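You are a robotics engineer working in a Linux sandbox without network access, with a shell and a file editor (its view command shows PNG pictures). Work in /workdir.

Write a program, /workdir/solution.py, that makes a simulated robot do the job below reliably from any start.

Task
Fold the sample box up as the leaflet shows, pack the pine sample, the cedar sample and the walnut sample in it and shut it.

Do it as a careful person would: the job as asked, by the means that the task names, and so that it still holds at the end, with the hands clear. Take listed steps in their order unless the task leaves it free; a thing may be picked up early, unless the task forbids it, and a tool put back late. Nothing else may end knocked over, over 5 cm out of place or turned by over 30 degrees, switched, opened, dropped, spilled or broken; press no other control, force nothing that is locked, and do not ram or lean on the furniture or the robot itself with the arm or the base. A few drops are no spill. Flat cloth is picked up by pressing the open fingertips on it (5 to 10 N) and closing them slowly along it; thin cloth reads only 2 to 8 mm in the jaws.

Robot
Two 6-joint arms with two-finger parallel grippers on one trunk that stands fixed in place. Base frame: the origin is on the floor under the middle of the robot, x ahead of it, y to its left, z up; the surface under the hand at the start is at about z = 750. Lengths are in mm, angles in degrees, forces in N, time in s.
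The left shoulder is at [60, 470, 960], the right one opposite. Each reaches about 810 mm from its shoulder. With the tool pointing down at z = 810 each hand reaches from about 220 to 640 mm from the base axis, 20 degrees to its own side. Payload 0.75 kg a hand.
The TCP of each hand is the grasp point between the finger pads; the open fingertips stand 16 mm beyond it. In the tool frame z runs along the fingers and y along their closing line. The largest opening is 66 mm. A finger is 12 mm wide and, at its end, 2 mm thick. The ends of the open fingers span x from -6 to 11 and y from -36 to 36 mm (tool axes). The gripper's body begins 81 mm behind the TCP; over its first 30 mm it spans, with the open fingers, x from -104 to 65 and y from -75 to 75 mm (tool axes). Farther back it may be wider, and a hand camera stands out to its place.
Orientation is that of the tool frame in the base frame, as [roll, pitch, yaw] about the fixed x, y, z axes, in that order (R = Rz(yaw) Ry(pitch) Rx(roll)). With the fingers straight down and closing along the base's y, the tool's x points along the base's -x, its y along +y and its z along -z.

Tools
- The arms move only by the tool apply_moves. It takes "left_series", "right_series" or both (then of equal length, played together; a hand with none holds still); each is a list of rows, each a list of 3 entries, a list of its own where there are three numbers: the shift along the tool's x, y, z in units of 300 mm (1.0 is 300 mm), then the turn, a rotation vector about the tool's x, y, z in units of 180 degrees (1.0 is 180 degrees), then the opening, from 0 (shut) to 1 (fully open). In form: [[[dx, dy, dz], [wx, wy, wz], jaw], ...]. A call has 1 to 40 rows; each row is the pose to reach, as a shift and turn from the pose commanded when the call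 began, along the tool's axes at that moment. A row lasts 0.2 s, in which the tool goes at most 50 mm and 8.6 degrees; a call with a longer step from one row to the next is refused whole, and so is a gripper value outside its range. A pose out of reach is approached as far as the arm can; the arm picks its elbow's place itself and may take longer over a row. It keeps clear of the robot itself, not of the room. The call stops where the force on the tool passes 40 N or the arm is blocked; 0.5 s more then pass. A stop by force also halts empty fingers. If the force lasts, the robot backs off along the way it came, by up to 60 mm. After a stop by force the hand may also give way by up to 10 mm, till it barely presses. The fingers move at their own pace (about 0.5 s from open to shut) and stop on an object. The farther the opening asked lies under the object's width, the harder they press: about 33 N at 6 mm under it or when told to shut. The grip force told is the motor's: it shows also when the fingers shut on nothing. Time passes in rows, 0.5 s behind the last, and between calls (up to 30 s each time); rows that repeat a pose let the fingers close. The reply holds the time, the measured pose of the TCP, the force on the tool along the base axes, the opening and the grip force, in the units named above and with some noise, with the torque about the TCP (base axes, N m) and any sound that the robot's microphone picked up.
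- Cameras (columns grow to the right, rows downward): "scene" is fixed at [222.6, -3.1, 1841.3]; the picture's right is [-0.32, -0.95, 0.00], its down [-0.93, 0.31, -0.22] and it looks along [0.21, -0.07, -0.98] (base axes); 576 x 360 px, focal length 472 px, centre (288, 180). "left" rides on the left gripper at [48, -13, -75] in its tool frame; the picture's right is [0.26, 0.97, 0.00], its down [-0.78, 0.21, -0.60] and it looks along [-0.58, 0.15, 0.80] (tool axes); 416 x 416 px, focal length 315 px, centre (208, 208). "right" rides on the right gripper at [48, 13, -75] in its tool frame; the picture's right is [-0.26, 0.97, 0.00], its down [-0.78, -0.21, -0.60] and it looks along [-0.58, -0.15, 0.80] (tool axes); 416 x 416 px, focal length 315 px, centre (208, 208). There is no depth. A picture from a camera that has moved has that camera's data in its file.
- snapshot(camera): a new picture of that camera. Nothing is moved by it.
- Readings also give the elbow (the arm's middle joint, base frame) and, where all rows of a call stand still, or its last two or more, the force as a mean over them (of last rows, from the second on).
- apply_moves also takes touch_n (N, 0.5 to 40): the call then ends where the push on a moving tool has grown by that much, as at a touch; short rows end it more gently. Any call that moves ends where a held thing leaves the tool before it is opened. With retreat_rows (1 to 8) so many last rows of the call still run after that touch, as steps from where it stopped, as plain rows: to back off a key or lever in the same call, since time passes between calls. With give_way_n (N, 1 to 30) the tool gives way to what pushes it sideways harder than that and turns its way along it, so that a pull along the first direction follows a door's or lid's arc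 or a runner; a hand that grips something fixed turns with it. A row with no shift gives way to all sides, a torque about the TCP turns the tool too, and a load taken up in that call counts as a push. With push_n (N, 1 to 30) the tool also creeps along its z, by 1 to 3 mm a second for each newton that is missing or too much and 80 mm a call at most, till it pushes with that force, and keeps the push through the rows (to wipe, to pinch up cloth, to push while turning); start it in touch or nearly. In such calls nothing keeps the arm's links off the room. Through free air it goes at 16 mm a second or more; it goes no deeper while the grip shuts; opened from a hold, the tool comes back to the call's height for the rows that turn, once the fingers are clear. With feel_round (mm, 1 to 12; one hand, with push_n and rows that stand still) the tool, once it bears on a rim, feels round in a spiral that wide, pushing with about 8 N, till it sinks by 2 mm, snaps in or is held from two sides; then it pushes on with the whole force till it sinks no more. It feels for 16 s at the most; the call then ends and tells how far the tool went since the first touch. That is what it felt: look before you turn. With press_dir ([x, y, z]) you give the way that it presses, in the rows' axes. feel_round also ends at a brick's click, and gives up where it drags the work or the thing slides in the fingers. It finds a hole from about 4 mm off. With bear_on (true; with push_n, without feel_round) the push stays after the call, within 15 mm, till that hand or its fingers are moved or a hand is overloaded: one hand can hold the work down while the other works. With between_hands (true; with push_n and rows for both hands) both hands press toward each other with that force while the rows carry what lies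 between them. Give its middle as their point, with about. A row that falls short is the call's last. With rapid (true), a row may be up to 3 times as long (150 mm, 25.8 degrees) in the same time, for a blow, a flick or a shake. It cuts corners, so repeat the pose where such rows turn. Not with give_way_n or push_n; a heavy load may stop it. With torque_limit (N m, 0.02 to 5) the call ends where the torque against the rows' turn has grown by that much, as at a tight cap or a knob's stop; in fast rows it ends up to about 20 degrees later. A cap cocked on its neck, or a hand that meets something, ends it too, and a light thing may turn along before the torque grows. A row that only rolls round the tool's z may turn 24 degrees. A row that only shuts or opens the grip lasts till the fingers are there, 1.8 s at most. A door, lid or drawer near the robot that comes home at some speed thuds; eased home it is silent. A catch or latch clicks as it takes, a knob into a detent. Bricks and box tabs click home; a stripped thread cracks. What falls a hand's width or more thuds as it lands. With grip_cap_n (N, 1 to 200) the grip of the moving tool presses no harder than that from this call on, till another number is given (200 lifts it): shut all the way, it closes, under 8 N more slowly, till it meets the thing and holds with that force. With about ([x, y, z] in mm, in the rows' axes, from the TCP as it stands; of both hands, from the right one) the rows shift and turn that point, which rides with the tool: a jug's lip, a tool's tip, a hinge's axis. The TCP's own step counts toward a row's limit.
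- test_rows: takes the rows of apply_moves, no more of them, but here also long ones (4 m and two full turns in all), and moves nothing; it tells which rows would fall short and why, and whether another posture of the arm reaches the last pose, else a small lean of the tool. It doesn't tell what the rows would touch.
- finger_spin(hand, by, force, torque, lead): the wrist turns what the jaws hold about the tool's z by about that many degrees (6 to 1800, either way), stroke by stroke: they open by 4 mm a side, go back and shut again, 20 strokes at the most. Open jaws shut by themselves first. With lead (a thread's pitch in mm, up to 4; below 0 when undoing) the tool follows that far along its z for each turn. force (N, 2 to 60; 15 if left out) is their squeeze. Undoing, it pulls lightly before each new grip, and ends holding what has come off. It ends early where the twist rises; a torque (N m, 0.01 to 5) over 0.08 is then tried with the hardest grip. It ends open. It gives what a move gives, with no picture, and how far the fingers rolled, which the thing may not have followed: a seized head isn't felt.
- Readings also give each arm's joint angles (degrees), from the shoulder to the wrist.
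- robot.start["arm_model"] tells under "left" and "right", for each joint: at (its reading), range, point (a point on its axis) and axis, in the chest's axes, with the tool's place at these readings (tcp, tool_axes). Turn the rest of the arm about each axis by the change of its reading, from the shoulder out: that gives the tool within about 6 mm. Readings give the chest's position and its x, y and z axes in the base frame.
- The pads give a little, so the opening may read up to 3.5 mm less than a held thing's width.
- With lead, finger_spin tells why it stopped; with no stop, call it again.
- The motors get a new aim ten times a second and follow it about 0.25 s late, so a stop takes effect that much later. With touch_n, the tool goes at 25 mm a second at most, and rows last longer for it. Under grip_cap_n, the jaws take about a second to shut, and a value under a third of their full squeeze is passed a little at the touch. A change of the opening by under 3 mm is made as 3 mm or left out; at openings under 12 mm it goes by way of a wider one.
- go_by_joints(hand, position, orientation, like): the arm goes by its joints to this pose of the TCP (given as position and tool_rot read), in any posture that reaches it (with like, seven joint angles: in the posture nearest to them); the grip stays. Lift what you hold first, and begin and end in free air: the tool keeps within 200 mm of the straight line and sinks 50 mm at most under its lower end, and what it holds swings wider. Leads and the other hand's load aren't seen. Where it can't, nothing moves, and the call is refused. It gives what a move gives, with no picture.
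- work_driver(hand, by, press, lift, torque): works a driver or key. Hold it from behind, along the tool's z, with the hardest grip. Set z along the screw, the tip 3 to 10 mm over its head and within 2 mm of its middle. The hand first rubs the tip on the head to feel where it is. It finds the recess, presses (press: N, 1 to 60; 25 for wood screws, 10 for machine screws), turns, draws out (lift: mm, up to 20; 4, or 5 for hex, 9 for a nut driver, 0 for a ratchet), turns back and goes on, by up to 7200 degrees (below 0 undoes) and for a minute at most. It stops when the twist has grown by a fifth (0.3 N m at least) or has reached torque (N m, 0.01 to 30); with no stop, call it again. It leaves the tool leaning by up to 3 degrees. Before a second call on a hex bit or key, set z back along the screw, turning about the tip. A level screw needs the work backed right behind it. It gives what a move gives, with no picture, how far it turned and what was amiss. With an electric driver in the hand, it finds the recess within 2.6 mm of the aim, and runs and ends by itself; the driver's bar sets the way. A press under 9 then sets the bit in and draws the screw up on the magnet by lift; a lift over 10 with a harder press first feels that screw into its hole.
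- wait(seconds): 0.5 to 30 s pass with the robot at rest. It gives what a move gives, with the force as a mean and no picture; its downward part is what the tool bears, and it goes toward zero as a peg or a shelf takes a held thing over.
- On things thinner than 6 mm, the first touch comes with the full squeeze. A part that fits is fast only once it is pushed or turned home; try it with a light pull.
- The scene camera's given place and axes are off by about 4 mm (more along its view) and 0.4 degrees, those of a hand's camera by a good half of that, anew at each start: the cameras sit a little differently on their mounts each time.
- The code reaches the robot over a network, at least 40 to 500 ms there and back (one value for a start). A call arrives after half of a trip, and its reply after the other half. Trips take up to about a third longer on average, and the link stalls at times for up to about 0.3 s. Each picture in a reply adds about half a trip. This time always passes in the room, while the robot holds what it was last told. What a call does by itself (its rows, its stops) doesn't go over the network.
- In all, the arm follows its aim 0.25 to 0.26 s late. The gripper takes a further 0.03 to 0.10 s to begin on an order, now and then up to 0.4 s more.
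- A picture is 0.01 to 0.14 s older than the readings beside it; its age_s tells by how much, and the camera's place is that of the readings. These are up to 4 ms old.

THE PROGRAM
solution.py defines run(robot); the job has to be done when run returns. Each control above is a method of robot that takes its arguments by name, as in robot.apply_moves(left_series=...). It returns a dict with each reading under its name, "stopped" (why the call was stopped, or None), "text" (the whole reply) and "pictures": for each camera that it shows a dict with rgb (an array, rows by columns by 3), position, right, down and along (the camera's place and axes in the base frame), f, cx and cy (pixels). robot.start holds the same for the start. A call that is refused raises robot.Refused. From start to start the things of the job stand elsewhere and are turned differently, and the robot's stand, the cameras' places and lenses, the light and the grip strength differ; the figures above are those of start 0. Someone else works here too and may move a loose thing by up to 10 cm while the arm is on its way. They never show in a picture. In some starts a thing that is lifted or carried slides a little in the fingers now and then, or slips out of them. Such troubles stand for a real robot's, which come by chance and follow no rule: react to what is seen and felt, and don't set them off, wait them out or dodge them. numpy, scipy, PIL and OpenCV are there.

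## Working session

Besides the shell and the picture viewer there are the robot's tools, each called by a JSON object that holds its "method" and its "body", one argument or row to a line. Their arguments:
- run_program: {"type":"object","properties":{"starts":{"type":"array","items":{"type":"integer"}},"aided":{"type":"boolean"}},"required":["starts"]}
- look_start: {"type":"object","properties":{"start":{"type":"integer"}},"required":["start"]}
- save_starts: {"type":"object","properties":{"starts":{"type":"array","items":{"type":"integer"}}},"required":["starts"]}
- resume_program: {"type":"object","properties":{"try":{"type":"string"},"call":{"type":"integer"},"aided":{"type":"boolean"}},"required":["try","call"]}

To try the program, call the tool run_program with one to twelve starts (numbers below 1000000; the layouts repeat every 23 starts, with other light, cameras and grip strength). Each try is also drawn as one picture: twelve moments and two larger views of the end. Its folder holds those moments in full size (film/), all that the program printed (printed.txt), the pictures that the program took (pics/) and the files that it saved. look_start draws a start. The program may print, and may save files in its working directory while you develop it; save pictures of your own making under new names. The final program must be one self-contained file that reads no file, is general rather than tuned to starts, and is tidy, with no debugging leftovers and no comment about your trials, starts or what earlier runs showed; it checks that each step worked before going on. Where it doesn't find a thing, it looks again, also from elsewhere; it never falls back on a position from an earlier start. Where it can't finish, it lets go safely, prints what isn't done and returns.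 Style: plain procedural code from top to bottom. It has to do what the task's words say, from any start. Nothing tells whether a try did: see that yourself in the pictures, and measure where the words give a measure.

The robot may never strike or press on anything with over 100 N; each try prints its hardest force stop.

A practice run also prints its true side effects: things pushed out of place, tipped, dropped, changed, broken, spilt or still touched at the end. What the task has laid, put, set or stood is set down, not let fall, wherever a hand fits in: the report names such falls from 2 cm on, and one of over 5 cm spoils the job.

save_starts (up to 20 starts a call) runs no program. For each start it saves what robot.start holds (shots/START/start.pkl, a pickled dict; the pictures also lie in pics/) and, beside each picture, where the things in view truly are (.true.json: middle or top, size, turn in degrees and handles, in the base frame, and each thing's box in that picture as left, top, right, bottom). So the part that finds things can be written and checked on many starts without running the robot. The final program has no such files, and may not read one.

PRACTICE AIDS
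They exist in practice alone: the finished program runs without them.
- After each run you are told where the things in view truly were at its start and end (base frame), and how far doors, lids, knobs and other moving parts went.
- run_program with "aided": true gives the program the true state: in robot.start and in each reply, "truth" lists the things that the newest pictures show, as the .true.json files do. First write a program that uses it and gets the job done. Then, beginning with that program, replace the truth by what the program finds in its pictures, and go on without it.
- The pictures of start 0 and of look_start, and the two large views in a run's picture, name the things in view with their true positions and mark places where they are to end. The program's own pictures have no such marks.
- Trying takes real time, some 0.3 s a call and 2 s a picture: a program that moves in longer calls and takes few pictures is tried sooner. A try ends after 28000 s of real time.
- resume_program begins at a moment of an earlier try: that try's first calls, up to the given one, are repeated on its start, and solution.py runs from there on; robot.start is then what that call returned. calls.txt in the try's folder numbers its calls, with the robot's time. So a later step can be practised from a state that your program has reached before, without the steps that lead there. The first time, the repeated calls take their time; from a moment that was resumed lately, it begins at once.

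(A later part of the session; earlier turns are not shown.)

```bash
cd /workdir; cat src/10_arm.py src/15_box.py
```

```text
"""Folds the sample box, packs the three wood samples in it and shuts it."""
import re
from types import SimpleNamespace

import cv2
import numpy as np
from scipy import ndimage
from scipy.optimize import least_squares
from scipy.spatial.transform import Rotation

TABLE = 750.0
JOINTS = [0, 1, 3, 4, 5, 6]                              # the readings that belong to real joints
SPRING = np.array([82.0, 250, 220, 30, 70, 21])          # N m / rad
LAG = np.radians([0.24, 0.72, 0.52, 0.2, 0.17, 0.35])      # by which friction keeps each joint behind
SAG = np.radians([0.0, 0.16, 0.13, 0.0, 0.0, 0.0])       # per N m of the arm's own weight
OPENING = 66.0

state = SimpleNamespace(robot=None, reply=None, box=np.array([430.0, 20.0, 0.0]), carrying=False)
hands = {}


class Trouble(Exception):
    """A step did not work."""


# ---------------------------------------------------------------- geometry

def turn(axis, degrees):
    """Rotation matrix about 'x', 'y' or 'z'."""
    return Rotation.from_euler(axis, degrees, degrees=True).as_matrix()


def spin(vector):
    """Rotation matrix of a rotation vector."""
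    return cv2.Rodrigues(np.asarray(vector, float))[0]


def rotvec(matrix):
    return Rotation.from_matrix(matrix).as_rotvec()


def lean(toward, tilt, heading):
    """Tool axes: fingers down, tipped toward an azimuth, with the hand camera looking along the heading."""
    return turn('z', toward) @ turn('y', -tilt) @ turn('z', heading - toward) @ np.diag([-1.0, 1, -1])


def box_frame(box=None):
    x, y, yaw = state.box if box is None else box
    return np.array([x, y, TABLE]), turn('z', yaw)


# ---------------------------------------------------------------- arm model

def forward(hand, q):
    """TCP, tool axes, Jacobian and joint points for the joint angles q."""
    rot, shift, axes, points = np.eye(3), np.zeros(3), [], []
    for axis, point, angle in zip(hand.axes, hand.points, q - hand.zero):
        axes.append(rot @ axis)
        points.append(rot @ point + shift)
        joint = spin(axis * angle)
        shift = shift + rot @ (point - joint @ point)
        rot = rot @ joint
    axes, points, tcp = np.array(axes), np.array(points), rot @ hand.tcp + shift
    return tcp, rot @ hand.tool, np.vstack([np.cross(axes, tcp - points).T, axes.T]), points


def inverse(hand, tcp, rot, q):
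    """Joint angles for a tool pose, found from q on, and what is left of the distance."""
    weight = np.array([1, 1, 1, 200, 200, 200.0])
    for _ in range(60):
        p, r, jacobian, _ = forward(hand, q)
        miss = np.r_[tcp - p, rotvec(rot @ r.T)] * weight
        if np.linalg.norm(miss) < 0.02:
            break
        jacobian = jacobian * weight[:, None]
        step = np.linalg.solve(jacobian.T @ jacobian + 4 * np.eye(6), jacobian.T @ miss)
        q = q + step * min(1, 0.3 / np.abs(step).max())
    return q, np.linalg.norm(miss)


def own_weight(hand, q):
    """Torque of the arm's weight at each joint, in N m."""
    tcp, rot, jacobian, p = forward(hand, q)
    torque = np.zeros(6)
    for centre, mass, last in ((0.4 * p[1] + 0.6 * p[2], 0.8, 1), (0.6 * p[2] + 0.4 * p[4], 0.35, 2),
                               (0.15 * p[2] + 0.85 * p[4], 0.4, 3), (tcp - 125 * rot[:, 2], 0.8, 5)):
        moments = np.cross(centre - p[:last + 1], [0, 0, -9.81e-3 * mass])
        torque[:last + 1] += (moments * jacobian[3:, :last + 1].T).sum(1)
    return torque


def make_hand(name, start):
    model, chest = start['arm_model'][name], np.array([0, 0, 960.0])
    axes = np.array(model['axis'])[JOINTS]
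    u, _, v = np.linalg.svd(np.array(model['tool_axes']).T)
    return SimpleNamespace(
        name=name, sign=1 if name == 'left' else -1, zero=np.radians(model['at'])[JOINTS],
        axes=axes / np.linalg.norm(axes, axis=1)[:, None], points=np.array(model['point'])[JOINTS] + chest,
        tcp=np.array(model['tcp']) + chest, tool=u @ v, limits=np.radians(model['range'])[JOINTS],
        offset=np.zeros(6), mount=np.zeros(6), bias=np.zeros(6), drag=np.zeros(6), order=None, aim=None)


def read_pose(hand):
    rot = Rotation.from_euler('xyz', state.reply[hand.name + '_tool_rot'], degrees=True).as_matrix()
    return np.array(state.reply[hand.name + '_position'], float), rot


def read_joints(hand):
    return inverse(hand, *read_pose(hand), np.radians(state.reply[hand.name + '_joint angles'])[JOINTS])[0]


def fingertip(jaw, finger):
    """The end of a finger in tool axes; finger is -1 or 1, or 0 for the point between the two."""
    return np.array([2.8, finger * jaw * OPENING / 2, 16.0])


def tip_now(hand, finger=0):
    """Where a fingertip truly is, in the box's frame."""
    tcp, rot, _, _ = forward(hand, read_joints(hand) + hand.offset)
    origin, axes = box_frame()
    return (tcp + rot @ fingertip(state.reply[hand.name + '_width'] / OPENING, finger) - origin) @ axes


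# ---------------------------------------------------------------- motion

def room_aim(tip, rot, jaw=0.0, finger=0, push=(0, 0, 0), shut=False):
    """A place for a fingertip, with the force that it is to exert there, in the robot's base frame.

    With shut, the jaws are told to close fully, and jaw is the opening at which the work will stop them.
    """
    return SimpleNamespace(tip=np.array(tip, float), rot=rot, jaw=jaw, finger=finger, push=np.array(push, float),
                           shut=shut)


def aim(tip, rot, jaw=0.0, finger=0, push=(0, 0, 0), shut=False, box=None):
    """The same, given in the box's frame."""
    origin, axes = box_frame(box)
    return room_aim(origin + axes @ tip, axes @ rot, jaw, finger, axes @ push, shut)


def tip_of(goal, finger):
    return goal.tip + goal.rot @ (fingertip(goal.jaw, finger) - fingertip(goal.jaw, goal.finger))


def between(a, b, share):
    start = tip_of(a, b.finger)
    return room_aim(start + (b.tip - start) * share, a.rot @ spin(rotvec(a.rot.T @ b.rot) * share),
                    a.jaw + (b.jaw - a.jaw) * share, b.finger, a.push + (b.push - a.push) * share, b.shut)


def joints_for(hand, goal, q):
    """The joint readings at which the hand truly is at the goal."""
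    q, miss = inverse(hand, goal.tip - goal.rot @ fingertip(goal.jaw, goal.finger), goal.rot, q + hand.offset)
    if miss > 1:
        raise Trouble('a pose is out of the %s arm\'s reach' % hand.name)
    return q - hand.offset


def order_for(hand, goal, q):
    """The pose to command so that the soft arm, against its weight and friction, rests at q and pushes as asked."""
    jacobian = forward(hand, q)[2]
    lever = goal.rot @ fingertip(goal.jaw, goal.finger)
    torque = (jacobian[:3].T @ goal.push + jacobian[3:].T @ np.cross(lever, goal.push)) / 1000
    return forward(hand, q + torque / SPRING - SAG * own_weight(hand, q) + LAG * hand.drag + hand.bias)[:2]


def adopt_aim(hand):
    """Takes the measured pose as the aim from which the next move begins."""
    tcp, rot, _, _ = forward(hand, read_joints(hand) + hand.offset)
    old = hand.aim or room_aim(tcp, rot, 1.0)
    hand.aim = room_aim(tcp + rot @ fingertip(old.jaw, 0), rot, old.jaw, 0, old.push, old.shut)


def holding_order(hand):
    """The commanded pose after a stop: the one that just bears the arm's weight where it is."""
    q = read_joints(hand)
    return forward(hand, q - SAG * own_weight(hand, q))[:2]


def adopt_pose(hand):
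    adopt_aim(hand)
    hand.order, hand.aim.push = holding_order(hand), np.zeros(3)


def move(step=30.0, swing=6.5, rest=0, left=None, right=None, **options):
    """Takes one or both hands through their aims, by at most step mm and swing degrees a row."""
    paths = {name: list(path) if isinstance(path, (list, tuple)) else [path]
             for name, path in (('left', left), ('right', right)) if path is not None}
    goals = {name: [hands[name].aim] for name in paths}
    for i in range(max(len(path) for path in paths.values())):
        legs = {name: (goals[name][-1], path[min(i, len(path) - 1)]) for name, path in paths.items()}
        count = max(max(np.linalg.norm(b.tip - tip_of(a, b.finger)) / step, np.linalg.norm(b.push - a.push) / 6,
                        np.degrees(np.linalg.norm(rotvec(a.rot.T @ b.rot))) / swing, 1) for a, b in legs.values())
        count = int(np.ceil(count - 1e-6))
        for name, (a, b) in legs.items():
            goals[name] += [between(a, b, k / count) for k in range(1, count + 1)]
    rows = {}
    for name in paths:
        hand, q = hands[name], read_joints(hands[name])
        rows[name] = []
        for goal in goals[name][1:] + goals[name][-1:] * rest:
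            q, before = joints_for(hand, goal, q), q
            hand.drag = np.clip(hand.drag + (q - before) / np.radians(0.15), -1, 1)
            hand.bias *= np.exp(-np.abs(q - before) / np.radians(12))
            rows[name].append((order_for(hand, goal, q), goal))
    send(rows, **options)


def send(rows, **options):
    """Plays rows of (commanded pose, aim), 40 to a call. Card that slides out between the fingers doesn't end them."""
    while any(rows.values()):
        series = {}
        for name, part in rows.items():
            p0, r0 = hands[name].order
            series[name + '_series'] = [[list((p - p0) @ r0 / 300), list(rotvec(r0.T @ r) / np.pi),
                                         0.0 if goal.shut else float(goal.jaw)] for (p, r), goal in part[:40]]
        try:
            state.reply = state.robot.apply_moves(**series, **options, **({'rapid': True} if too_long(series) else {}))
        except state.robot.Refused as refusal:
            raise Trouble('a move was refused: %s' % refusal)
        for name, part in rows.items():
            hands[name].order, hands[name].aim = part[:40][-1]
        trace(rows)
        stop, played = state.reply['stopped'], 40
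        if stop and 'left the tool' in stop and not state.carrying:
            count = max(len(part) for part in rows.values())
            played = min(int(re.search(r'row (\d+)', state.reply['text']).group(1)), count - 1)
            for name, hand in hands.items():
                rows.setdefault(name, [(hand.order, hand.aim)] * count)
                hand.order = holding_order(hand)
        elif stop:
            for hand in hands.values():
                adopt_pose(hand)
            raise Trouble('a move was stopped: %s' % stop)
        for name in rows:
            if name + ' hand out of reach' in state.reply['text']:
                adopt_pose(hands[name])
                raise Trouble('the %s hand fell short of a pose' % name)
        rows = {name: part[played:] for name, part in rows.items()}


def too_long(series):
    for rows in series.values():
        shifts = np.diff([[0, 0, 0]] + [row[0] for row in rows], axis=0) * 300
        turns = Rotation.from_rotvec(np.array([[0, 0, 0]] + [row[1] for row in rows]) * np.pi)
        if np.linalg.norm(shifts, axis=1).max() > 49 or np.degrees((turns[:-1].inv() * turns[1:]).magnitude()).max() > 8.5:
            return True
    return False


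def settle(*names, within=1.5, tries=4):
    """In free air, corrects the hands until their fingertips are where they were aimed."""
    for _ in range(tries):
        todo = {}
        for name in names:
            hand, q = hands[name], read_joints(hands[name])
            miss = joints_for(hand, hand.aim, q) - q
            if np.linalg.norm(forward(hand, q)[2][:3] @ miss) > within:
                hand.bias += miss * np.where(miss * hand.drag > 0, 0.9, 0.3)
                todo[name] = hand.aim
        if not todo:
            break
        move(**todo)


def posture(hand, goal):
    """The joint readings for a goal with the elbow up and the wrist unwound."""
    facing = np.arctan2(hand.sign * 470 - goal.tip[1], goal.tip[0] - 60) * hand.sign
    heading = np.arctan2(-goal.rot[1, 0], -goal.rot[0, 0])
    roll = (heading * hand.sign + facing + np.pi) % (2 * np.pi) - np.pi
    return joints_for(hand, goal, np.array([facing, 0.4, 1.5, 0, 1.2, roll]))


def travel(name, goal):
    """Goes by the joints, through free air; this also tells the program which pose is commanded."""
    hand = hands[name]
    q = posture(hand, goal)
    hand.drag, hand.bias = np.sign(q - read_joints(hand)), np.zeros(6)
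    tcp, rot = order_for(hand, goal, q)
    try:
        state.reply = state.robot.go_by_joints(
            hand=name, position=list(tcp), orientation=list(Rotation.from_matrix(rot).as_euler('xyz', degrees=True)),
            like=list(np.degrees(np.insert(q, 2, 0))))
    except state.robot.Refused as refusal:
        raise Trouble('a move was refused: %s' % refusal)
    hand.order, hand.aim = (tcp, rot), goal
    trace({name: 0})



# ---------------------------------------------------------------- the box

# panel: (the panel that it hangs on, the direction in which it lies when flat, how far out its crease runs)
PANELS = {
    'far side': ('floor', 0, 86.5), 'near side': ('floor', 180, 86.5),
    'far front ear': ('far side', -90, 88), 'near front ear': ('near side', -90, 88),
    'far back ear': ('far side', 90, 88), 'near back ear': ('near side', 90, 88),
    'front wall': ('floor', -90, 91.5), 'wall top': ('front wall', -90, 142.6), 'inner wall': ('wall top', -90, 149.5),
    'back wall': ('floor', 90, 91.5), 'lid': ('back wall', 90, 142.6), 'flap': ('lid', 90, 316),
    'far wing': ('lid', 0, 81.6), 'near wing': ('lid', 180, 81.6)}
folds = dict.fromkeys(PANELS, 0.0)


def ray(angle):
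    """Unit vectors along and across a direction in a plane."""
    along = np.array([np.cos(np.radians(angle)), np.sin(np.radians(angle))])
    return along, np.array([-along[1], along[0]])


def all_frames(angles):
    """For each panel, the shift and turn that take its points from the flat blank to their place in the box's frame."""
    frames = {'floor': (np.zeros(3), np.eye(3))}
    for panel, (parent, outward, distance) in PANELS.items():
        out, axis = ray(outward)
        hinge, fold = np.array([*out * distance, 1.5]), spin(np.array([*-axis, 0]) * np.radians(angles[panel]))
        origin, axes = frames[parent]
        frames[panel] = origin + axes @ (hinge - fold @ hinge), axes @ fold
    return frames


def panel_frame(panel, angles):
    return all_frames(angles)[panel]


def on_panel(panel, point, angle=None):
    """Where a point of the flat blank is; angle, a number for this panel or a dict for several, overrides the folds."""
    changes = angle if isinstance(angle, dict) else {} if angle is None else {panel: angle}
    origin, axes = panel_frame(panel, {**folds, **changes})
    return origin + np.asarray(point, float) @ axes.T
```

```bash
cd /workdir; cat src/20_see.py src/25_track.py
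```

```text
# ---------------------------------------------------------------- pictures of the flat blank

def mirrored(lines):
    return lines + [((-b[0], b[1]), (-a[0], a[1])) for a, b in lines]


def along_lines(lines):
    """Points along lines on the blank's upper face, with the normal to the right of each line."""
    points, normals = [], []
    for a, b in np.array(lines, float):
        length = np.linalg.norm(b - a)
        way = (b - a) / length
        for distance in np.linspace(2, length - 2, max(2, int(length / 3))):
            points.append([*(a + way * distance), 3.0])
            normals.append([way[1], -way[0], 0.0])
    return np.array(points), np.array(normals)


HALF_OUTLINE = [(0, -198), (81, -198), (83, -149), (88, -147), (126, -147), (135.5, -127), (137.3, -89), (137.3, 89),
                (135.5, 127), (126, 147), (84, 147), (100, 159), (125.2, 195), (125.2, 292), (83, 309), (77, 317),
                (66, 358.5), (0, 358.5)]
OUTLINE = np.array(HALF_OUTLINE + [(-x, y) for x, y in HALF_OUTLINE[::-1]])
RIMS = along_lines(mirrored([
    ((0, -198), (29, -198)), ((33, -201), (64, -201)), ((80.8, -198), (82.8, -150)), ((91, -147), (125, -147)),
    ((125.7, -146.4), (136, -126.3)), ((135.5, -126), (135.5, -91)), ((137.3, -88), (137.3, 88)),
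    ((135.5, 91), (135.5, 126)), ((136, 126.3), (125.7, 146.4)), ((125, 146.8), (100, 146.8)),
    ((125.1, 195), (125.1, 292)), ((125.5, 292), (83, 309)), ((76.9, 316.7), (65.9, 358.7)), ((66, 358.5), (0, 358.5))]))
CREASES = along_lines([((-80, y), (80, y)) for y in (91.6, 142.7, 315.7)] + [((-25, -91.8), (25, -91.8))] + mirrored([
    ((86.4, -85), (86.4, 85)), ((81.8, 150), (81.8, 305)), ((92, 88), (132, 88)), ((92, -87.5), (132, -87.5)),
    ((33, -84.7), (64, -84.7)), ((88.5, -140), (88.5, -95)), ((88.3, 95), (88.3, 140))]))


def take_view(name):
    """A hand camera's picture, as lightness and redness, with what is needed to tell where it was taken from."""
    hand = hands[name]
    picture = state.robot.snapshot(camera=name)['pictures'][name]
    smooth = ndimage.gaussian_filter(picture['rgb'].astype(float), (0.8, 0.8, 0)) + 4
    light = np.log(smooth.sum(2))
    u, _, v = np.linalg.svd(np.array([picture['right'], picture['down'], picture['along']]).T)
    tcp, rot = read_pose(hand)
    return SimpleNamespace(
        hand=hand, q=read_joints(hand), width=state.reply[name + '_width'], place=(np.array(picture['position']) - tcp) @ rot, axes=rot.T @ u @ v,
        f=picture['f'], centre=np.array([picture['cx'], picture['cy']]) - 0.5, rgb=smooth, light=light,
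        red=np.log(smooth[..., 0] / smooth[..., 2]), clear=(light > np.percentile(light, 75) - 0.75).astype(float))


def camera_of(view, box=None, offset=None, mount=None):
    """The camera's place and axes in the box's frame."""
    offset = view.hand.offset if offset is None else offset
    mount = view.hand.mount if mount is None else mount
    tcp, rot, _, _ = forward(view.hand, view.q + offset)
    origin, axes = box_frame(box)
    return (tcp + rot @ (view.place + mount[:3]) - origin) @ axes, axes.T @ rot @ spin(mount[3:]) @ view.axes


def project(view, camera, points):
    local = (points - camera[0]) @ camera[1]
    return local[..., :2] / np.maximum(local[..., 2:], 1) * view.f + view.centre


def sample(image, pixels):
    return ndimage.map_coordinates(image, [pixels[..., 1], pixels[..., 0]], order=1)


def match_outline(view, camera, span, turns):
    """The shift and turn of the blank, from where it is thought to lie, at which its rim fits the picture best."""
    cell, n = 2.0, int(span / 2)
    xs, ys = np.arange(-230 - span, 230 + span, cell), np.arange(-250 - span, 410 + span, cell)
    grid = np.stack([*np.meshgrid(xs, ys), np.full((len(ys), len(xs)), 2.0)], -1)
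    pixels = project(view, camera, grid)
    clear = (sample(ndimage.minimum_filter(view.clear, 5), pixels) > 0.99).astype(np.float32)
    red = sample(view.red, pixels).astype(np.float32)
    mean = cv2.blur(red * clear, (13, 13)) / (cv2.blur(clear, (13, 13)) + 1e-3)
    contrast = np.clip((red - mean) / 0.06, -1, 1) * clear
    best = (-np.inf, None)
    for yaw in turns:
        inside = np.zeros(clear.shape, np.uint8)
        corners = (OUTLINE @ turn('z', yaw)[:2, :2].T - [xs[0], ys[0]]) / cell
        cv2.fillPoly(inside, [np.int32(corners * 16)], 1, shift=4)
        inside = inside.astype(np.float32)
        score = cv2.matchTemplate(contrast, (inside - cv2.blur(inside, (13, 13)))[n:-n, n:-n], cv2.TM_CCORR)
        row, column = np.unravel_index(score.argmax(), score.shape)
        if score.max() > best[0]:
            best = score.max(), np.array([(column - n) * cell, (row - n) * cell, yaw])
    return best


def find_lines(view, camera, reach):
    """Points of the flat blank's rim and creases, the pixels where they are seen, and the lines' normals there."""
    found = []
    across = np.arange(-reach - 4, reach + 4.01, 0.25)
    for (points, normals), is_rim in ((RIMS, True), (CREASES, False)):
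        points = points.copy()
        if is_rim:
            points[((camera[0] - points) * normals).sum(1) > 0, 2] = 0
        pixels = project(view, camera, points[:, None] + normals[:, None] * across[None, :, None])
        clear = sample(view.clear, pixels)
        profile = ndimage.uniform_filter1d(sample(view.red if is_rim else view.light, pixels), 3, axis=0)
        if is_rim:
            mean = ndimage.uniform_filter1d(profile, 13, axis=1)
            strength = (mean[:, 10:-22] - mean[:, 22:-10]) / 0.08
        else:
            mean = ndimage.uniform_filter1d(profile, 7, axis=1)
            strength = (np.minimum(profile[:, :-32], profile[:, 32:]) - mean[:, 16:-16]) / 0.02
        peak = strength.argmax(1)
        good = (clear.mean(1) > 0.85) & (clear[:, 0] > 0.9) & (clear[:, -1] > 0.9)
        good &= (strength.max(1) > 1) & (peak > 0) & (peak < strength.shape[1] - 1)
        way = project(view, camera, points + np.cross(normals, [0, 0, 1])) - project(view, camera, points)
        way = way[:, ::-1] * [-1, 1] / (np.linalg.norm(way, axis=1)[:, None] + 1e-9)
        found.append((points[good], pixels[np.arange(len(peak)), peak + 16][good], way[good]))
    return [np.concatenate(part) for part in zip(*found)]


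def line_misses(view, camera, lines):
    return ((project(view, camera, lines[0]) - lines[1]) * lines[2]).sum(1)


def lock_on_blank(view, span=50, turns=range(-8, 9, 2)):
    """The camera pose, free of the arm's readings, from which the flat blank looks as it does in the view."""
    camera = camera_of(view)
    x, y, yaw = match_outline(view, camera, span, turns)[1]
    camera = (camera[0] - [x, y, 0]) @ turn('z', yaw), turn('z', -yaw) @ camera[1]
    for reach in (10, 7, 5, 4, 3):
        lines = find_lines(view, camera, reach)

        def misses(change):
            moved = camera[0] + change[:3], spin(change[3:]) @ camera[1]
            return np.r_[line_misses(view, moved, lines), change[:3] * 0.05, change[3:] * 10]
        change = least_squares(misses, np.zeros(6), loss='cauchy', f_scale=reach / 4, x_scale=[3] * 3 + [0.01] * 3).x
        camera = camera[0] + change[:3], spin(change[3:]) @ camera[1]
    view.lines = find_lines(view, camera, 2.5)
    view.fit = np.sum(np.abs(line_misses(view, camera, view.lines)) < 1)
    return camera


def solve_arms(views):
    """Fits the joints' zero errors, the cameras' seats and the blank's place to the lines seen."""
    spread = np.r_[np.radians([0.5, 0.5, 0.5, 3, 1.5, 4]), 1.5, 1.5, 3.5, np.radians([0.25] * 3)]
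    start = state.box.copy()

    def parts(x, name):
        values = x[3:15] * spread if name == 'left' else x[15:27] * spread
        return values[:6], values[6:]

    def misses(x):
        return np.concatenate([line_misses(v, camera_of(v, start + x[:3], *parts(x, v.hand.name)), v.lines)
                               for v in views] + [x[3:] * 3, x[:3] * 0.01])
    x = least_squares(misses, np.zeros(27), loss='soft_l1', f_scale=3).x
    x = least_squares(misses, x, loss='cauchy', f_scale=2).x
    state.box = start + x[:3]
    for name, hand in hands.items():
        hand.offset, hand.mount = parts(x, name)
    return [np.median(np.abs(line_misses(v, camera_of(v), v.lines))) for v in views]


def view_aim(name, target, distance, rot):
    """The aim at which a hand's camera looks from a distance at a point of the table."""
    sign = hands[name].sign
    camera = np.array([*target, TABLE]) - rot @ [-0.58, 0.15 * sign, 0.8] * distance
    return room_aim(camera + rot @ (fingertip(1, 0) - [48, -13 * sign, -75]), rot, 1.0)


# ---------------------------------------------------------------- pictures of the partly folded box

def both_halves(half):
    return half + [(-x, y) for x, y in half[::-1]]


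def shapes_of_panels():
    shapes = {'floor': both_halves([(86.5, -91.5), (86.5, 91.5)]),
              'front wall': both_halves([(87.5, -142.6), (87.5, -91.5)]),
              'wall top': both_halves([(83, -149.5), (83, -142.6)]),
              'inner wall': both_halves([(80.8, -198), (82.8, -149.5)]),
              'back wall': both_halves([(87.5, 91.5), (87.5, 142.6)]),
              'lid': both_halves([(81.6, 142.6), (81.6, 316)]), 'flap': both_halves([(77, 316), (66, 358.5)])}
    ear = [(88.7, 88), (135.5, 88), (135.5, 127), (125.6, 146.8), (88.7, 146.8)]
    for name, corners in (('side', [(86.5, -88), (137.3, -88), (137.3, 88), (86.5, 88)]), ('back ear', ear),
                          ('front ear', [(x, -y) for x, y in ear[::-1]]),
                          ('wing', [(81.6, 149), (100, 159), (110, 173), (125.2, 195), (125.2, 292), (81.6, 309.5)])):
        shapes['far ' + name], shapes['near ' + name] = corners, [(-x, y) for x, y in corners[::-1]]
    return {name: np.array(shapes[name], float) for name in ['floor', *PANELS]}


def edges_of_panels():
    """Points along the panels' edges; hinge tells which crease a point lies on, 0 for a cut edge."""
    rows = []
    for index, (name, corners) in enumerate(SHAPES.items()):
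        for a, b in zip(corners, np.roll(corners, -1, axis=0)):
            length = np.linalg.norm(b - a)
            hinge = [k for k, (panel, (parent, outward, distance)) in enumerate(PANELS.items(), 1)
                     if name in (panel, parent) and np.allclose([a, b] @ ray(outward)[0], distance)]
            count = max(1, round(length / (9 if hinge else 5)))
            for share in (np.arange(count) + 0.5) / count:
                rows.append([index, sum(hinge), length / count, *(a + (b - a) * share), *(b - a) / length])
    rows = np.array(rows)
    flat = np.zeros((len(rows), 1))
    return SimpleNamespace(panel=rows[:, 0].astype(int), hinge=rows[:, 1].astype(int), length=rows[:, 2],
                           point=np.c_[rows[:, 3:5], flat], way=np.c_[rows[:, 5:7], flat])


def map_of_panels():
    """Which panel lies at each square millimetre of the flat blank."""
    labels = np.full((600, 300), -1, np.int16)
    for index, corners in enumerate(SHAPES.values()):
        cv2.fillPoly(labels, [np.int32(corners + [150, 220])], index)
    return labels


SHAPES = shapes_of_panels()
EDGES = edges_of_panels()
PANEL_MAP = map_of_panels()
DIRECTIONS = 12


def add_edge_maps(view):
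    """How strong and how clear an edge of each direction is at each pixel, and where the own fingers hide the view."""
    x, y = np.meshgrid(*[np.arange(-8, 9.0)] * 2)
    strengths, clear = [], []
    for angle in np.arange(DIRECTIONS) * 180 / DIRECTIONS:
        along, across = [x * v[0] + y * v[1] for v in ray(angle)]
        kernel = across * np.exp(-across ** 2 / 0.9 - along ** 2 / 14)
        kernel /= (kernel * across).sum()
        strength = np.hypot(cv2.filter2D(view.light, -1, kernel), 2 * cv2.filter2D(view.red, -1, kernel))
        peak = cv2.dilate(strength, np.uint8((np.abs(along) < 0.8) & (np.abs(across) < 2.2)))
        strengths.append(strength)
        clear.append(strength ** 2 / (strength ** 2 + 0.022 ** 2) * (strength / (peak + 1e-6)) ** 2)
    view.strength, view.edge = np.float32(strengths), np.float32(clear)
    view.free = np.pad(np.ones(np.subtract(view.light.shape, 8), np.uint8), 4)
    lens = view.place + view.hand.mount[:3], spin(view.hand.mount[3:]) @ view.axes
    for side in (-1, 1):
        finger = [(2.8 + x * (6.5 + 0.33 * back), side * (view.width / 2 + y), 18 - back)
                  for back in (0, 30, 62) for x in (-1, 1) for y in (-2, 5 + 0.45 * back)]
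        cv2.fillConvexPoly(view.free, cv2.convexHull(np.int32(project(view, lens, np.array(finger)))), 0)


def pose_box(angles):
    """The panels' frames, and the edge points with their directions and the panels' normals, at the given folds."""
    frames = all_frames(angles)
    origins, axes = np.array([f[0] for f in frames.values()]), np.array([f[1] for f in frames.values()])
    own = axes[EDGES.panel]
    bent = np.array([True] + [abs(angles[panel]) > 30 for panel in PANELS])
    return SimpleNamespace(origins=origins, axes=axes, normal=own[:, :, 2], shown=bent[EDGES.hinge],
                           point=origins[EDGES.panel] + np.einsum('nij,nj->ni', own, EDGES.point),
                           way=np.einsum('nij,nj->ni', own, EDGES.way))


def edges_in_view(view, camera, box):
    """For the outer and the inner face of the card: the edge points' pixels, and which of them can be seen."""
    points = np.array([box.point, box.point + 3 * box.normal])
    toward = camera[0] - box.point
    inner = (toward * box.normal).sum(1) > 1.5
    cut = (EDGES.hinge == 0) & ((toward * np.cross(box.way, box.normal)).sum(1) > 0)
    seen = np.array([~inner | cut, (inner | cut) & (EDGES.hinge == 0)]) & box.shown
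    eye = np.einsum('pj,pjk->pk', camera[0] - box.origins, box.axes)[:, None]
    ends = (points[seen] - box.origins[:, None]) @ box.axes
    share = (ends[..., 2] - 1.5) / (ends[..., 2] - eye[..., 2] + 1e-9)
    hit = np.clip(ends + (eye - ends) * share[..., None] + [150, 220, 0], 0, [299, 599, 0]).astype(int)
    index = np.arange(len(SHAPES))[:, None]
    hides = (share > 0.006) & (share < 1) & (PANEL_MAP[hit[..., 1], hit[..., 0]] == index)
    seen[seen] = ~(hides & (np.array([EDGES.panel] * 2)[seen] != index)).any(0)
    pixels = project(view, camera, points)
    cell = np.clip(pixels.round().astype(int), 0, len(view.free) - 1)
    way = project(view, camera, box.point + box.way) - pixels[0]
    size = np.linalg.norm(way, axis=1) + 1e-9
    return SimpleNamespace(
        points=points, pixels=pixels, seen=seen & (view.free[cell[..., 1], cell[..., 0]] > 0),
        direction=np.int64(np.arctan2(way[:, 1], way[:, 0]) / np.pi * DIRECTIONS + DIRECTIONS + 0.5) % DIRECTIONS,
        across=way[:, ::-1] * [-1, 1] / size[:, None], weight=size * EDGES.length)


def read_maps(maps, direction, pixels):
    direction = np.broadcast_to(direction, pixels.shape[:-1])
    return ndimage.map_coordinates(maps, [direction, pixels[..., 1], pixels[..., 0]], order=1)


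def agreement(views, angles, panels=None):
    """How many pixels of edge the folds put into the pictures, and how many of them meet an edge there."""
    box, length, met = pose_box(angles), 0, 0
    chosen = np.isin(EDGES.panel, [list(SHAPES).index(panel) for panel in panels]) if panels else True
    for view in views:
        edges = edges_in_view(view, view.camera, box)
        weight = edges.seen * edges.weight * chosen
        length, met = length + weight.sum(), met + (weight * read_maps(view.near_edge, edges.direction, edges.pixels)).sum()
    return length, met


def scan_folds(views, choices):
    """Sets the folds to the one of the choices that fits the pictures best."""
    scores = [np.dot(agreement(views, {**folds, **choice}), [-0.42, 1]) for choice in choices]
    folds.update(choices[np.argmax(scores)])


def scan_place(views, panels, span, turns, cell):
    """Moves the box's place to where the given panels fit the pictures best."""
    box = pose_box(folds)
    chosen = np.isin(EDGES.panel, [list(SHAPES).index(panel) for panel in panels]) & (EDGES.hinge == 0)
    steps = np.arange(-span, span + 1, cell)
    shifts = np.stack(np.meshgrid(steps, steps, [0]), -1).reshape(-1, 1, 3)
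    scores = np.zeros((len(turns), len(shifts)))
    for view in views:
        camera = camera_of(view)
        edges = edges_in_view(view, camera, box)
        face, index = [part[::2] for part in np.nonzero(edges.seen & chosen)]
        maps = np.array([cv2.GaussianBlur(cv2.dilate(m, np.ones((3, 3))), (0, 0), cell / 2) for m in view.edge])
        maps = (maps - np.array([cv2.blur(m, (25, 25)) for m in maps])) * view.free
        for score, yaw in zip(scores, turns):
            pixels = project(view, camera, edges.points[face, index] @ turn('z', yaw).T + shifts)
            column, row = np.clip(pixels + 0.5, 0, len(view.free) - 1).astype(int).T
            direction = (edges.direction[index] - round(yaw / 180 * DIRECTIONS)) % DIRECTIONS
            score += edges.weight[index] @ maps[direction[:, None], row, column]
    best, shift = np.unravel_index(scores.argmax(), scores.shape)
    state.box = state.box + [*(box_frame()[1] @ shifts[shift, 0])[:2], turns[best]]


def match_edges(view, box, reach, chosen):
    """Edge points of the model, and for each the pixel and the normal of the picture's edge that lies by it."""
    edges = edges_in_view(view, view.camera, box)
    index = np.nonzero(edges.seen.any(0) & chosen)[0]
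    steps = np.arange(-reach, reach + 0.01, 0.25)
    pixels = edges.pixels[:, index, None] + edges.across[index, None] * steps[:, None]
    strength = read_maps(view.strength, edges.direction[index, None], pixels)
    strength = (np.sqrt(strength) * edges.seen[:, index, None]).sum(0) / edges.seen[:, index].sum(0)[:, None]
    peak = strength.argmax(1)
    good = (strength.max(1) > 0.13) & (peak > 0) & (peak < len(steps) - 1)
    index = index[good]
    return index, edges.pixels[0, index] + edges.across[index] * steps[peak[good], None], edges.across[index]


def fit_box(views, panels, reaches):
    """Fits the given panels' folds, and a small correction of each camera's pose, to the edges in the pictures."""
    chosen = np.isin(EDGES.panel, [0] + [list(SHAPES).index(panel) for panel in panels])
    start = np.array([folds[panel] for panel in panels])

    def apply(x):
        folds.update(zip(panels, start + x[6 * len(views):]))
        for view, change in zip(views, x[:6 * len(views)].reshape(-1, 6)):
            place, axes = camera_of(view)
            twist = spin(change[3:] / 300)
            view.camera = twist @ place + change[:3], twist @ axes
        return pose_box(folds)

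    def misses(x):
        box = apply(x)
        return np.concatenate([((project(view, view.camera, box.point[index]) - pixels) * across).sum(1)
                               for view, (index, pixels, across) in zip(views, matches)] + [x * stiffness])

    stiffness = np.r_[[0.1, 0.1, 0.5, 0.5, 0.5, 0.1] * len(views), [0.15] * len(panels)]
    x = np.r_[np.concatenate([view.change for view in views]), start * 0]
    for reach in reaches:
        box = apply(x)
        matches = [match_edges(view, box, reach, chosen) for view in views]
        x = least_squares(misses, x, loss='cauchy', f_scale=reach / 3, diff_step=1e-4, max_nfev=8).x
    apply(x)
    for view, change in zip(views, x[:6 * len(views)].reshape(-1, 6)):
        view.change = change
```

```bash
cd /workdir; cat src/30_cal.py src/40_fold.py
```

```text
# ---------------------------------------------------------------- finding and placing the blank

def aside(name):
    sign = hands[name].sign
    return room_aim([330, 400 * sign, 960], lean(0, 0, -20 * sign), 1.0)


def place_from(view, camera):
    """Sets the box's place so that the view, which was matched from the given camera pose, agrees with the arm."""
    seen = camera_of(view)
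    yaw = np.degrees(rotvec(seen[1] @ camera[1].T)[2])
    shift = box_frame()[1] @ (seen[0] - turn('z', yaw) @ camera[0])
    start = state.box + [shift[0], shift[1], yaw]
    state.box = least_squares(lambda box: line_misses(view, camera_of(view, box), view.lines), start,
                              loss='cauchy', f_scale=2).x


def find_blank():
    """Finds the flat blank anywhere before the robot, from another viewpoint if need be."""
    for name, target, heading in (('left', (440, 60), -80), ('left', (440, 140), -10), ('right', (440, -20), 10),
                                  ('right', (440, 40), 80)):
        move(**{name: view_aim(name, target, 420, lean(heading, 0, heading))}, step=40, swing=8)
        view = take_view(name)
        place_from(view, lock_on_blank(view, 170, range(-60, 61, 3)))
        log('blank', view.fit, state.box)
        if view.fit > 150:
            return
        state.box = np.array([440.0, 20, 0])
        move(**{name: aside(name)}, step=40, swing=8)
    raise Trouble('the flat box was not found')


def calibrate():
    """Looks at the flat blank with each hand from several postures, and so learns the arms' errors."""
    views = []
    for name, spot in (('left', 140), ('right', -60)):
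        sign = hands[name].sign
        origin, axes = box_frame()
        target = np.clip((origin + axes[:, 1] * spot)[:2], [390, -200], [460, 200])
        for distance, toward, tilt, heading in ((330, -50, 5, -90), (280, 20, 35, -140), (280, 130, 12, -50),
                                                (300, -50, 5, 0), (280, -110, 35, 40)):
            move(**{name: view_aim(name, target, distance, lean(toward * sign, tilt, heading * sign))}, step=40, swing=8)
            views.append(take_view(name))
            lock_on_blank(views[-1], 60, range(-12, 13, 2))
        move(**{name: aside(name)}, step=40, swing=8)
    log([int(v.fit) for v in views])
    solve_arms(views)
    for view in views:
        view.lines = find_lines(view, camera_of(view), 2.5)
    log(np.round(solve_arms(views), 2) * 100)
    for h in hands.values(): log(np.degrees(h.offset), h.mount[:3], np.degrees(h.mount[3:]), state.box)


def slide_blank(new):
    """Presses on the blank with both hands and draws it toward a new place; it follows by about two thirds."""
    def spots(z, force, box=None):
        return dict(left=aim((0, 200, z), lean(-70, 0, -70), 1, push=(0, 0, -force), box=box),
                    right=aim((0, -60, z + 2), lean(70, 25, 70), 1, push=(0, 0, -force), box=box))

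    beyond = state.box + (new - state.box) / 0.7
    move(**spots(90, 0))
    move(**spots(40, 0))
    move(**spots(3, 4), step=10)
    move(**spots(3, 4, beyond), step=6, swing=2)
    move(**spots(90, 0, beyond), step=15)
    state.box = np.array(new, float)
    move(right=aim((0, -200, 180), lean(90, 10, 90), 1))


def place_blank():
    """Slides the blank to where both hands reach all its parts."""
    for _ in range(7):
        miss = TRAY_PLACE - state.box
        if np.abs(miss[:2]).max() < 6 and abs(miss[2]) < 2:
            return
        slide_blank(state.box + miss * min(1, 60 / np.linalg.norm(miss * [1, 1, 3])))
        find_blank()
    raise Trouble('the blank could not be slid into place')


TRAY_PLACE = np.array([418.0, 90, 0])


def view_poses():
    high = folds['back wall'] + folds['lid'] > 8 and folds['lid'] < 45
    left = aim((-60, 300, 370), lean(-80, -8, -80), 1) if high else aim((-5, 195, 255), lean(-90, -3, -90), 1)
    return dict(left=left, right=aim((-5, -185, 245), lean(90, 8, 90), 1))


def look(tag=''):
    move(**view_poses(), step=40, swing=8)
    views = [take_view(name) for name in hands]
    record(tag)


# ---------------------------------------------------------------- folding

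def raised(goal, height):
    """The same aim higher up, without its push."""
    return room_aim(goal.tip + [0, 0, height], goal.rot, goal.jaw, goal.finger, shut=goal.shut)


def pause(seconds):
    state.reply = state.robot.wait(seconds=seconds)


def hold_down(name, spot, force=14, swing=0):
    """Presses the box's floor to the table with a hand's shut fingers; swing turns the hand out of the other's way."""
    rot = lean(-90, 24, swing - 90) if name == 'left' else lean(82, 35, swing + 82)
    goal = aim((*spot, 5), rot, push=(0, 0, -6))
    move(**{name: raised(goal, 95)})
    move(**{name: [raised(goal, 10), goal]}, step=20)
    bear(name, (0, 0, -force))


def bear(name, push):
    """Makes a hand that is in touch with the box push with this force from where it is."""
    hand = hands[name]
    hand.drag[:] = 0
    adopt_aim(hand)
    move(**{name: room_aim(hand.aim.tip, hand.aim.rot, hand.aim.jaw, 0, box_frame()[1] @ push, hand.aim.shut)})


def let_off(name, height=90):
    """Takes the push off a hand and lifts it straight up from where it is."""
    hand = hands[name]
    adopt_aim(hand)
    move(**{name: [raised(hand.aim, 1), raised(hand.aim, 12), raised(hand.aim, height)]})


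def rim_aim(name, crease, outward, rot):
    """For a panel that lies flat: makes aims for the outer finger by its distance out from the crease and height."""
    axes = turn('z', outward)
    finger = 1 if rot[:, 1] @ axes[:, 0] > 0 else -1
    corner = 4.7 * abs(rot[2, 0])

    def at(out, z, push=(0, 0), jaw=1.0):
        return aim([*crease, 0] + axes @ [out, 0, z + corner], rot, jaw, finger, axes @ [push[0], 0, push[1]])

    def where():
        out, _, z = (tip_now(hands[name], finger) - [*crease, 0]) @ axes
        return np.array([out, z - corner])
    return at, where


def prise(name, at, where, length, push, lift, top):
    """Lifts a panel that lies flat by the friction on its edge, so that it stays a little off the table."""
    def on_edge(angle):
        along, across = ray(angle)
        return at(*(along * length - across * 2), -push * along + across * lift * min(1, angle / 33))

    move(**{name: at(length + 8, 85)})
    move(**{name: [at(length + 8, 10), at(length + 8, 0, (0, -4))]}, step=20)
    move(**{name: [at(length, 0, (-4, -4)), at(length, 0, (-push, -3))]}, step=4, rest=1)
    move(**{name: [on_edge(angle) for angle in np.linspace(5, top, 9)]}, rest=15)
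    log('rim', where(), np.hypot(*where()))
    move(**{name: [at(*(ray(top * 0.7)[0] * length), (-4, 0)), at(length + 3, 20), at(length + 9, 12)]}, step=8)


def fold_side(side):
    """Raises the far (1) or near (-1) side and folds it over so far that it springs back to upright."""
    line, tilt = (5, 31) if side == 1 else (-25, 12)
    crease, outward = (86.5 * side, line), 90 - 90 * side
    at, where = rim_aim('left', crease, outward, turn('y', 13 * side) @ lean(-90, tilt, -90))
    over = rim_aim('left', crease, outward, turn('y', 10 * side) @ lean(-90, 33, -90))[0]

    def behind(angle):
        along, across = ray(angle)
        place = [0, 1.5] - across * 1.5 + (along * 51 - ray(76)[0] * 10 if angle < 76 else along * 41)
        return (at if angle < 85 else over)(*place, ray(max(150, 90 + angle))[0] * 3,
                  np.interp(angle, [50, 110], [1, 0.55]))

    move(left=aim((140 * side, 130, 110), lean(-90, tilt - 5, -90), 1))
    hold_down('right', (-40 if side == 1 else 46, line), swing=20 if side == 1 else 0)
    bear('right', (5 * side, 0, -21))
    prise('left', at, where, 51, 13, 7, 38)
    move(left=[at(59, 0, (0, -2)), at(49, 0, (-3, -1))], step=6)
    angle = 144
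    move(left=[behind(a) for a in np.linspace(16, angle, 18)])
    for _ in range(4):
        out, z = where()
        reached = np.degrees(np.arctan2(z - 1.5, out) + 1.5 / np.hypot(out, z))
        log('angle', angle, reached)
        if reached > 141:
            break
        angle += min(145 - reached, 8)
        move(left=behind(angle))
    pause(7)
    move(left=[over(-20, 38, jaw=0.55), over(-5, 44, jaw=0.55), over(12, 46, jaw=0.55), at(14, 90, jaw=0.55)], step=12)
    let_off('right')
    folds['far side' if side == 1 else 'near side'] = 85


def fold_ear(side, end):
    """Pushes a back (1) or front (-1) ear in, low down and so far that it springs back to square."""
    name = 'left' if end == 1 else 'right'
    wall = 'far side' if side == 1 else 'near side'
    ear = wall[:-4] + ('back ear' if end == 1 else 'front ear')
    tilt = {(1, 1): 22, (-1, 1): 5, (1, -1): 30, (-1, -1): 15}[side, end]
    rot = lean(-90 * end, tilt, -90 * end)
    outer = 1 if rot[0, 1] * side > 0 else -1

    def behind(angle, gap):
        rolled = turn('y', side * np.interp(angle, [50, 120], [14, -5])) @ rot
        place = on_panel(ear, (np.interp(angle, [45, 110], [99, 116]) * side, 130 * end, -gap), angle)
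        return aim(place, rolled, np.interp(angle, [100, 135], [0.8, 0]), outer)

    holder = 'right' if end == 1 else 'left'
    hold_down(holder, (0, -66 * end), swing=-45 * end if side == -1 else 0)
    move(**{name: raised(behind(folds[ear], 14), 70)})
    move(**{name: behind(folds[ear], 14)}, step=20)
    move(**{name: [behind(a, np.interp(a, [0, 90], [0, 5])) for a in np.linspace(folds[ear], 158, 15)]})
    pause(7)
    away = aim(on_panel(ear, (116 * side, 130 * end, -10), 75), rot)
    move(**{name: [behind(140, 5), aim(on_panel(ear, (116 * side, 130 * end, -6), 110), rot), away, raised(away, 60)]}, step=15)
    let_off(holder)
    folds[ear] = 90


def right_side(side):
    """Pushes a side, which the folding of its ears has made lean out, upright again."""
    rot = lean(75, 33, 85) if side == 1 else lean(110, 15, 90)
    outer = 1 if rot[0, 1] * side > 0 else -1

    def at(x, z):
        return aim((x * side, -60, z), rot, 0.8, outer)

    hold_down('left', (0, 68), swing=45 if side == -1 else 0)
    move(right=at(116, 80))
    move(right=[at(116, 36), at(86 + side, 36)], step=20)
    pause(3)
    move(right=[at(108, 36), at(108, 80)], step=15)
    let_off('left')


def astride(inside, outside, push=(0, 0)):
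    """The right hand's aim with one fingertip inside the front wall and one outside, each given as (y, z)."""
    span = np.subtract(inside, outside)
    rot = lean(90, np.degrees(np.arctan2(span[1], span[0])), 0)
    return aim((0, *inside), rot, min(1, np.hypot(*span) / OPENING), 1, (0, *push))


def raise_front():
    """Takes the inner wall by its faces, and lifts the front wall by it."""
    at, where = rim_aim('right', (0, -146), -90, lean(90, 16, 0))
    hold_down('left', (0, 68), 20)
    prise('right', at, where, 52, 10, 5, 60)

    def under(wall, bend, jaw, lift=0, shut=False):
        angles = {'front wall': wall, 'wall top': bend / 2, 'inner wall': bend / 2}
        push = lift * np.array([0, *ray(90 - wall)[0]])
        return aim(on_panel('inner wall', (0, -165, 0), angles), lean(90, max(15, 90 - wall - bend), 0), jaw, -1, push, shut)

    rot = lean(90, 35, 0)
    move(right=[aim((0, -210, 7), rot, 0.7, -1), aim((0, -170, 8), rot, 0.7, -1), under(0, 55, 0.7)], step=10)
    move(right=under(0, 55, 0.3)); 
    move(right=under(0, 55, 0.045, shut=True), rest=2)
    move(right=[under(a, min(55, 75 - a), 0.045, 4, True) for a in range(5, 46, 5)])
    move(right=under(45, 30, 0.6, 2), rest=1)
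    move(right=[under(a, 30, 1, 2) for a in (55, 65, 75)] + [under(86, 30, 1, 1), under(88, 55, 1, 1)], step=8)
    pause(5)
    move(right=[under(70, 40, 1), aim((0, -135, 75), lean(90, 15, 0), 1, -1), aim((0, -135, 125), lean(90, 15, 0), 1, -1)], step=15)
    let_off('left')


def roll_front():
    """Rolls the inner wall over the ears."""
    rot = lean(90, 25, 0)
    hold_down('left', (0, 68), 20)
    move(right=[aim((0, y, z), rot, 1, 1) for y, z in ((-172, 125), (-172, 70))])
    move(right=[aim((0, y, z), rot, 1, 1, (0, 1, -1)) for y, z in ((-138, 62), (-118, 69), (-100, 74), (-86, 75), (-74, 72))], step=8)
    move(right=[aim((0, y, z), rot, 1, 1, (0, 0, -3)) for y, z in ((-67, 64), (-63, 54))], step=6)
    move(right=[astride((-61, 44), (-104, 24), (0, -4)), astride((-63, 31), (-97, 20), (-1, -5)),
                astride((-70, 22), (-95, 19), (0, -5))], step=6)


def lock_front():
    """Presses the roll down while the other hand pinches it, till the tabs click into the floor."""
    top = aim((-68, -86, 56), lean(-5, 42, -90), push=(0, 0, -4))
    let_off('left', 75)
    move(left=[aim((-70, 30, 80), lean(0, 28, -90)), aim((-72, -40, 68), top.rot), raised(top, 10)]); settle('left')
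    move(left=top, step=4)
    bear('left', (0, 0, -12))
    move(right=astride((-80, 18), (-94, 18), (0, -3)), rest=2)
    move(right=astride((-84, 18), (-92, 18), (0, -3)), rest=2)
    bear('left', (0, 0, -32)); pause(1)
    move(right=[astride((-84, z), (-92, z), (0, -force)) for z, force in ((18, 10), (14, 16), (12, 12))], step=3)
    move(right=astride((-80, 15), (-95, 15)), rest=2)
    pause(2)
    let_off('left', 25)
    move(left=[aim((-72, -40, 80), top.rot), aim((-70, 30, 100), lean(0, 28, -90))])
    move(right=[astride((-74, 18), (-102, 18)), front_grip(jaw=0.5, height=50)])
    folds.update(dict.fromkeys(('front wall', 'wall top', 'inner wall'), 90))
```

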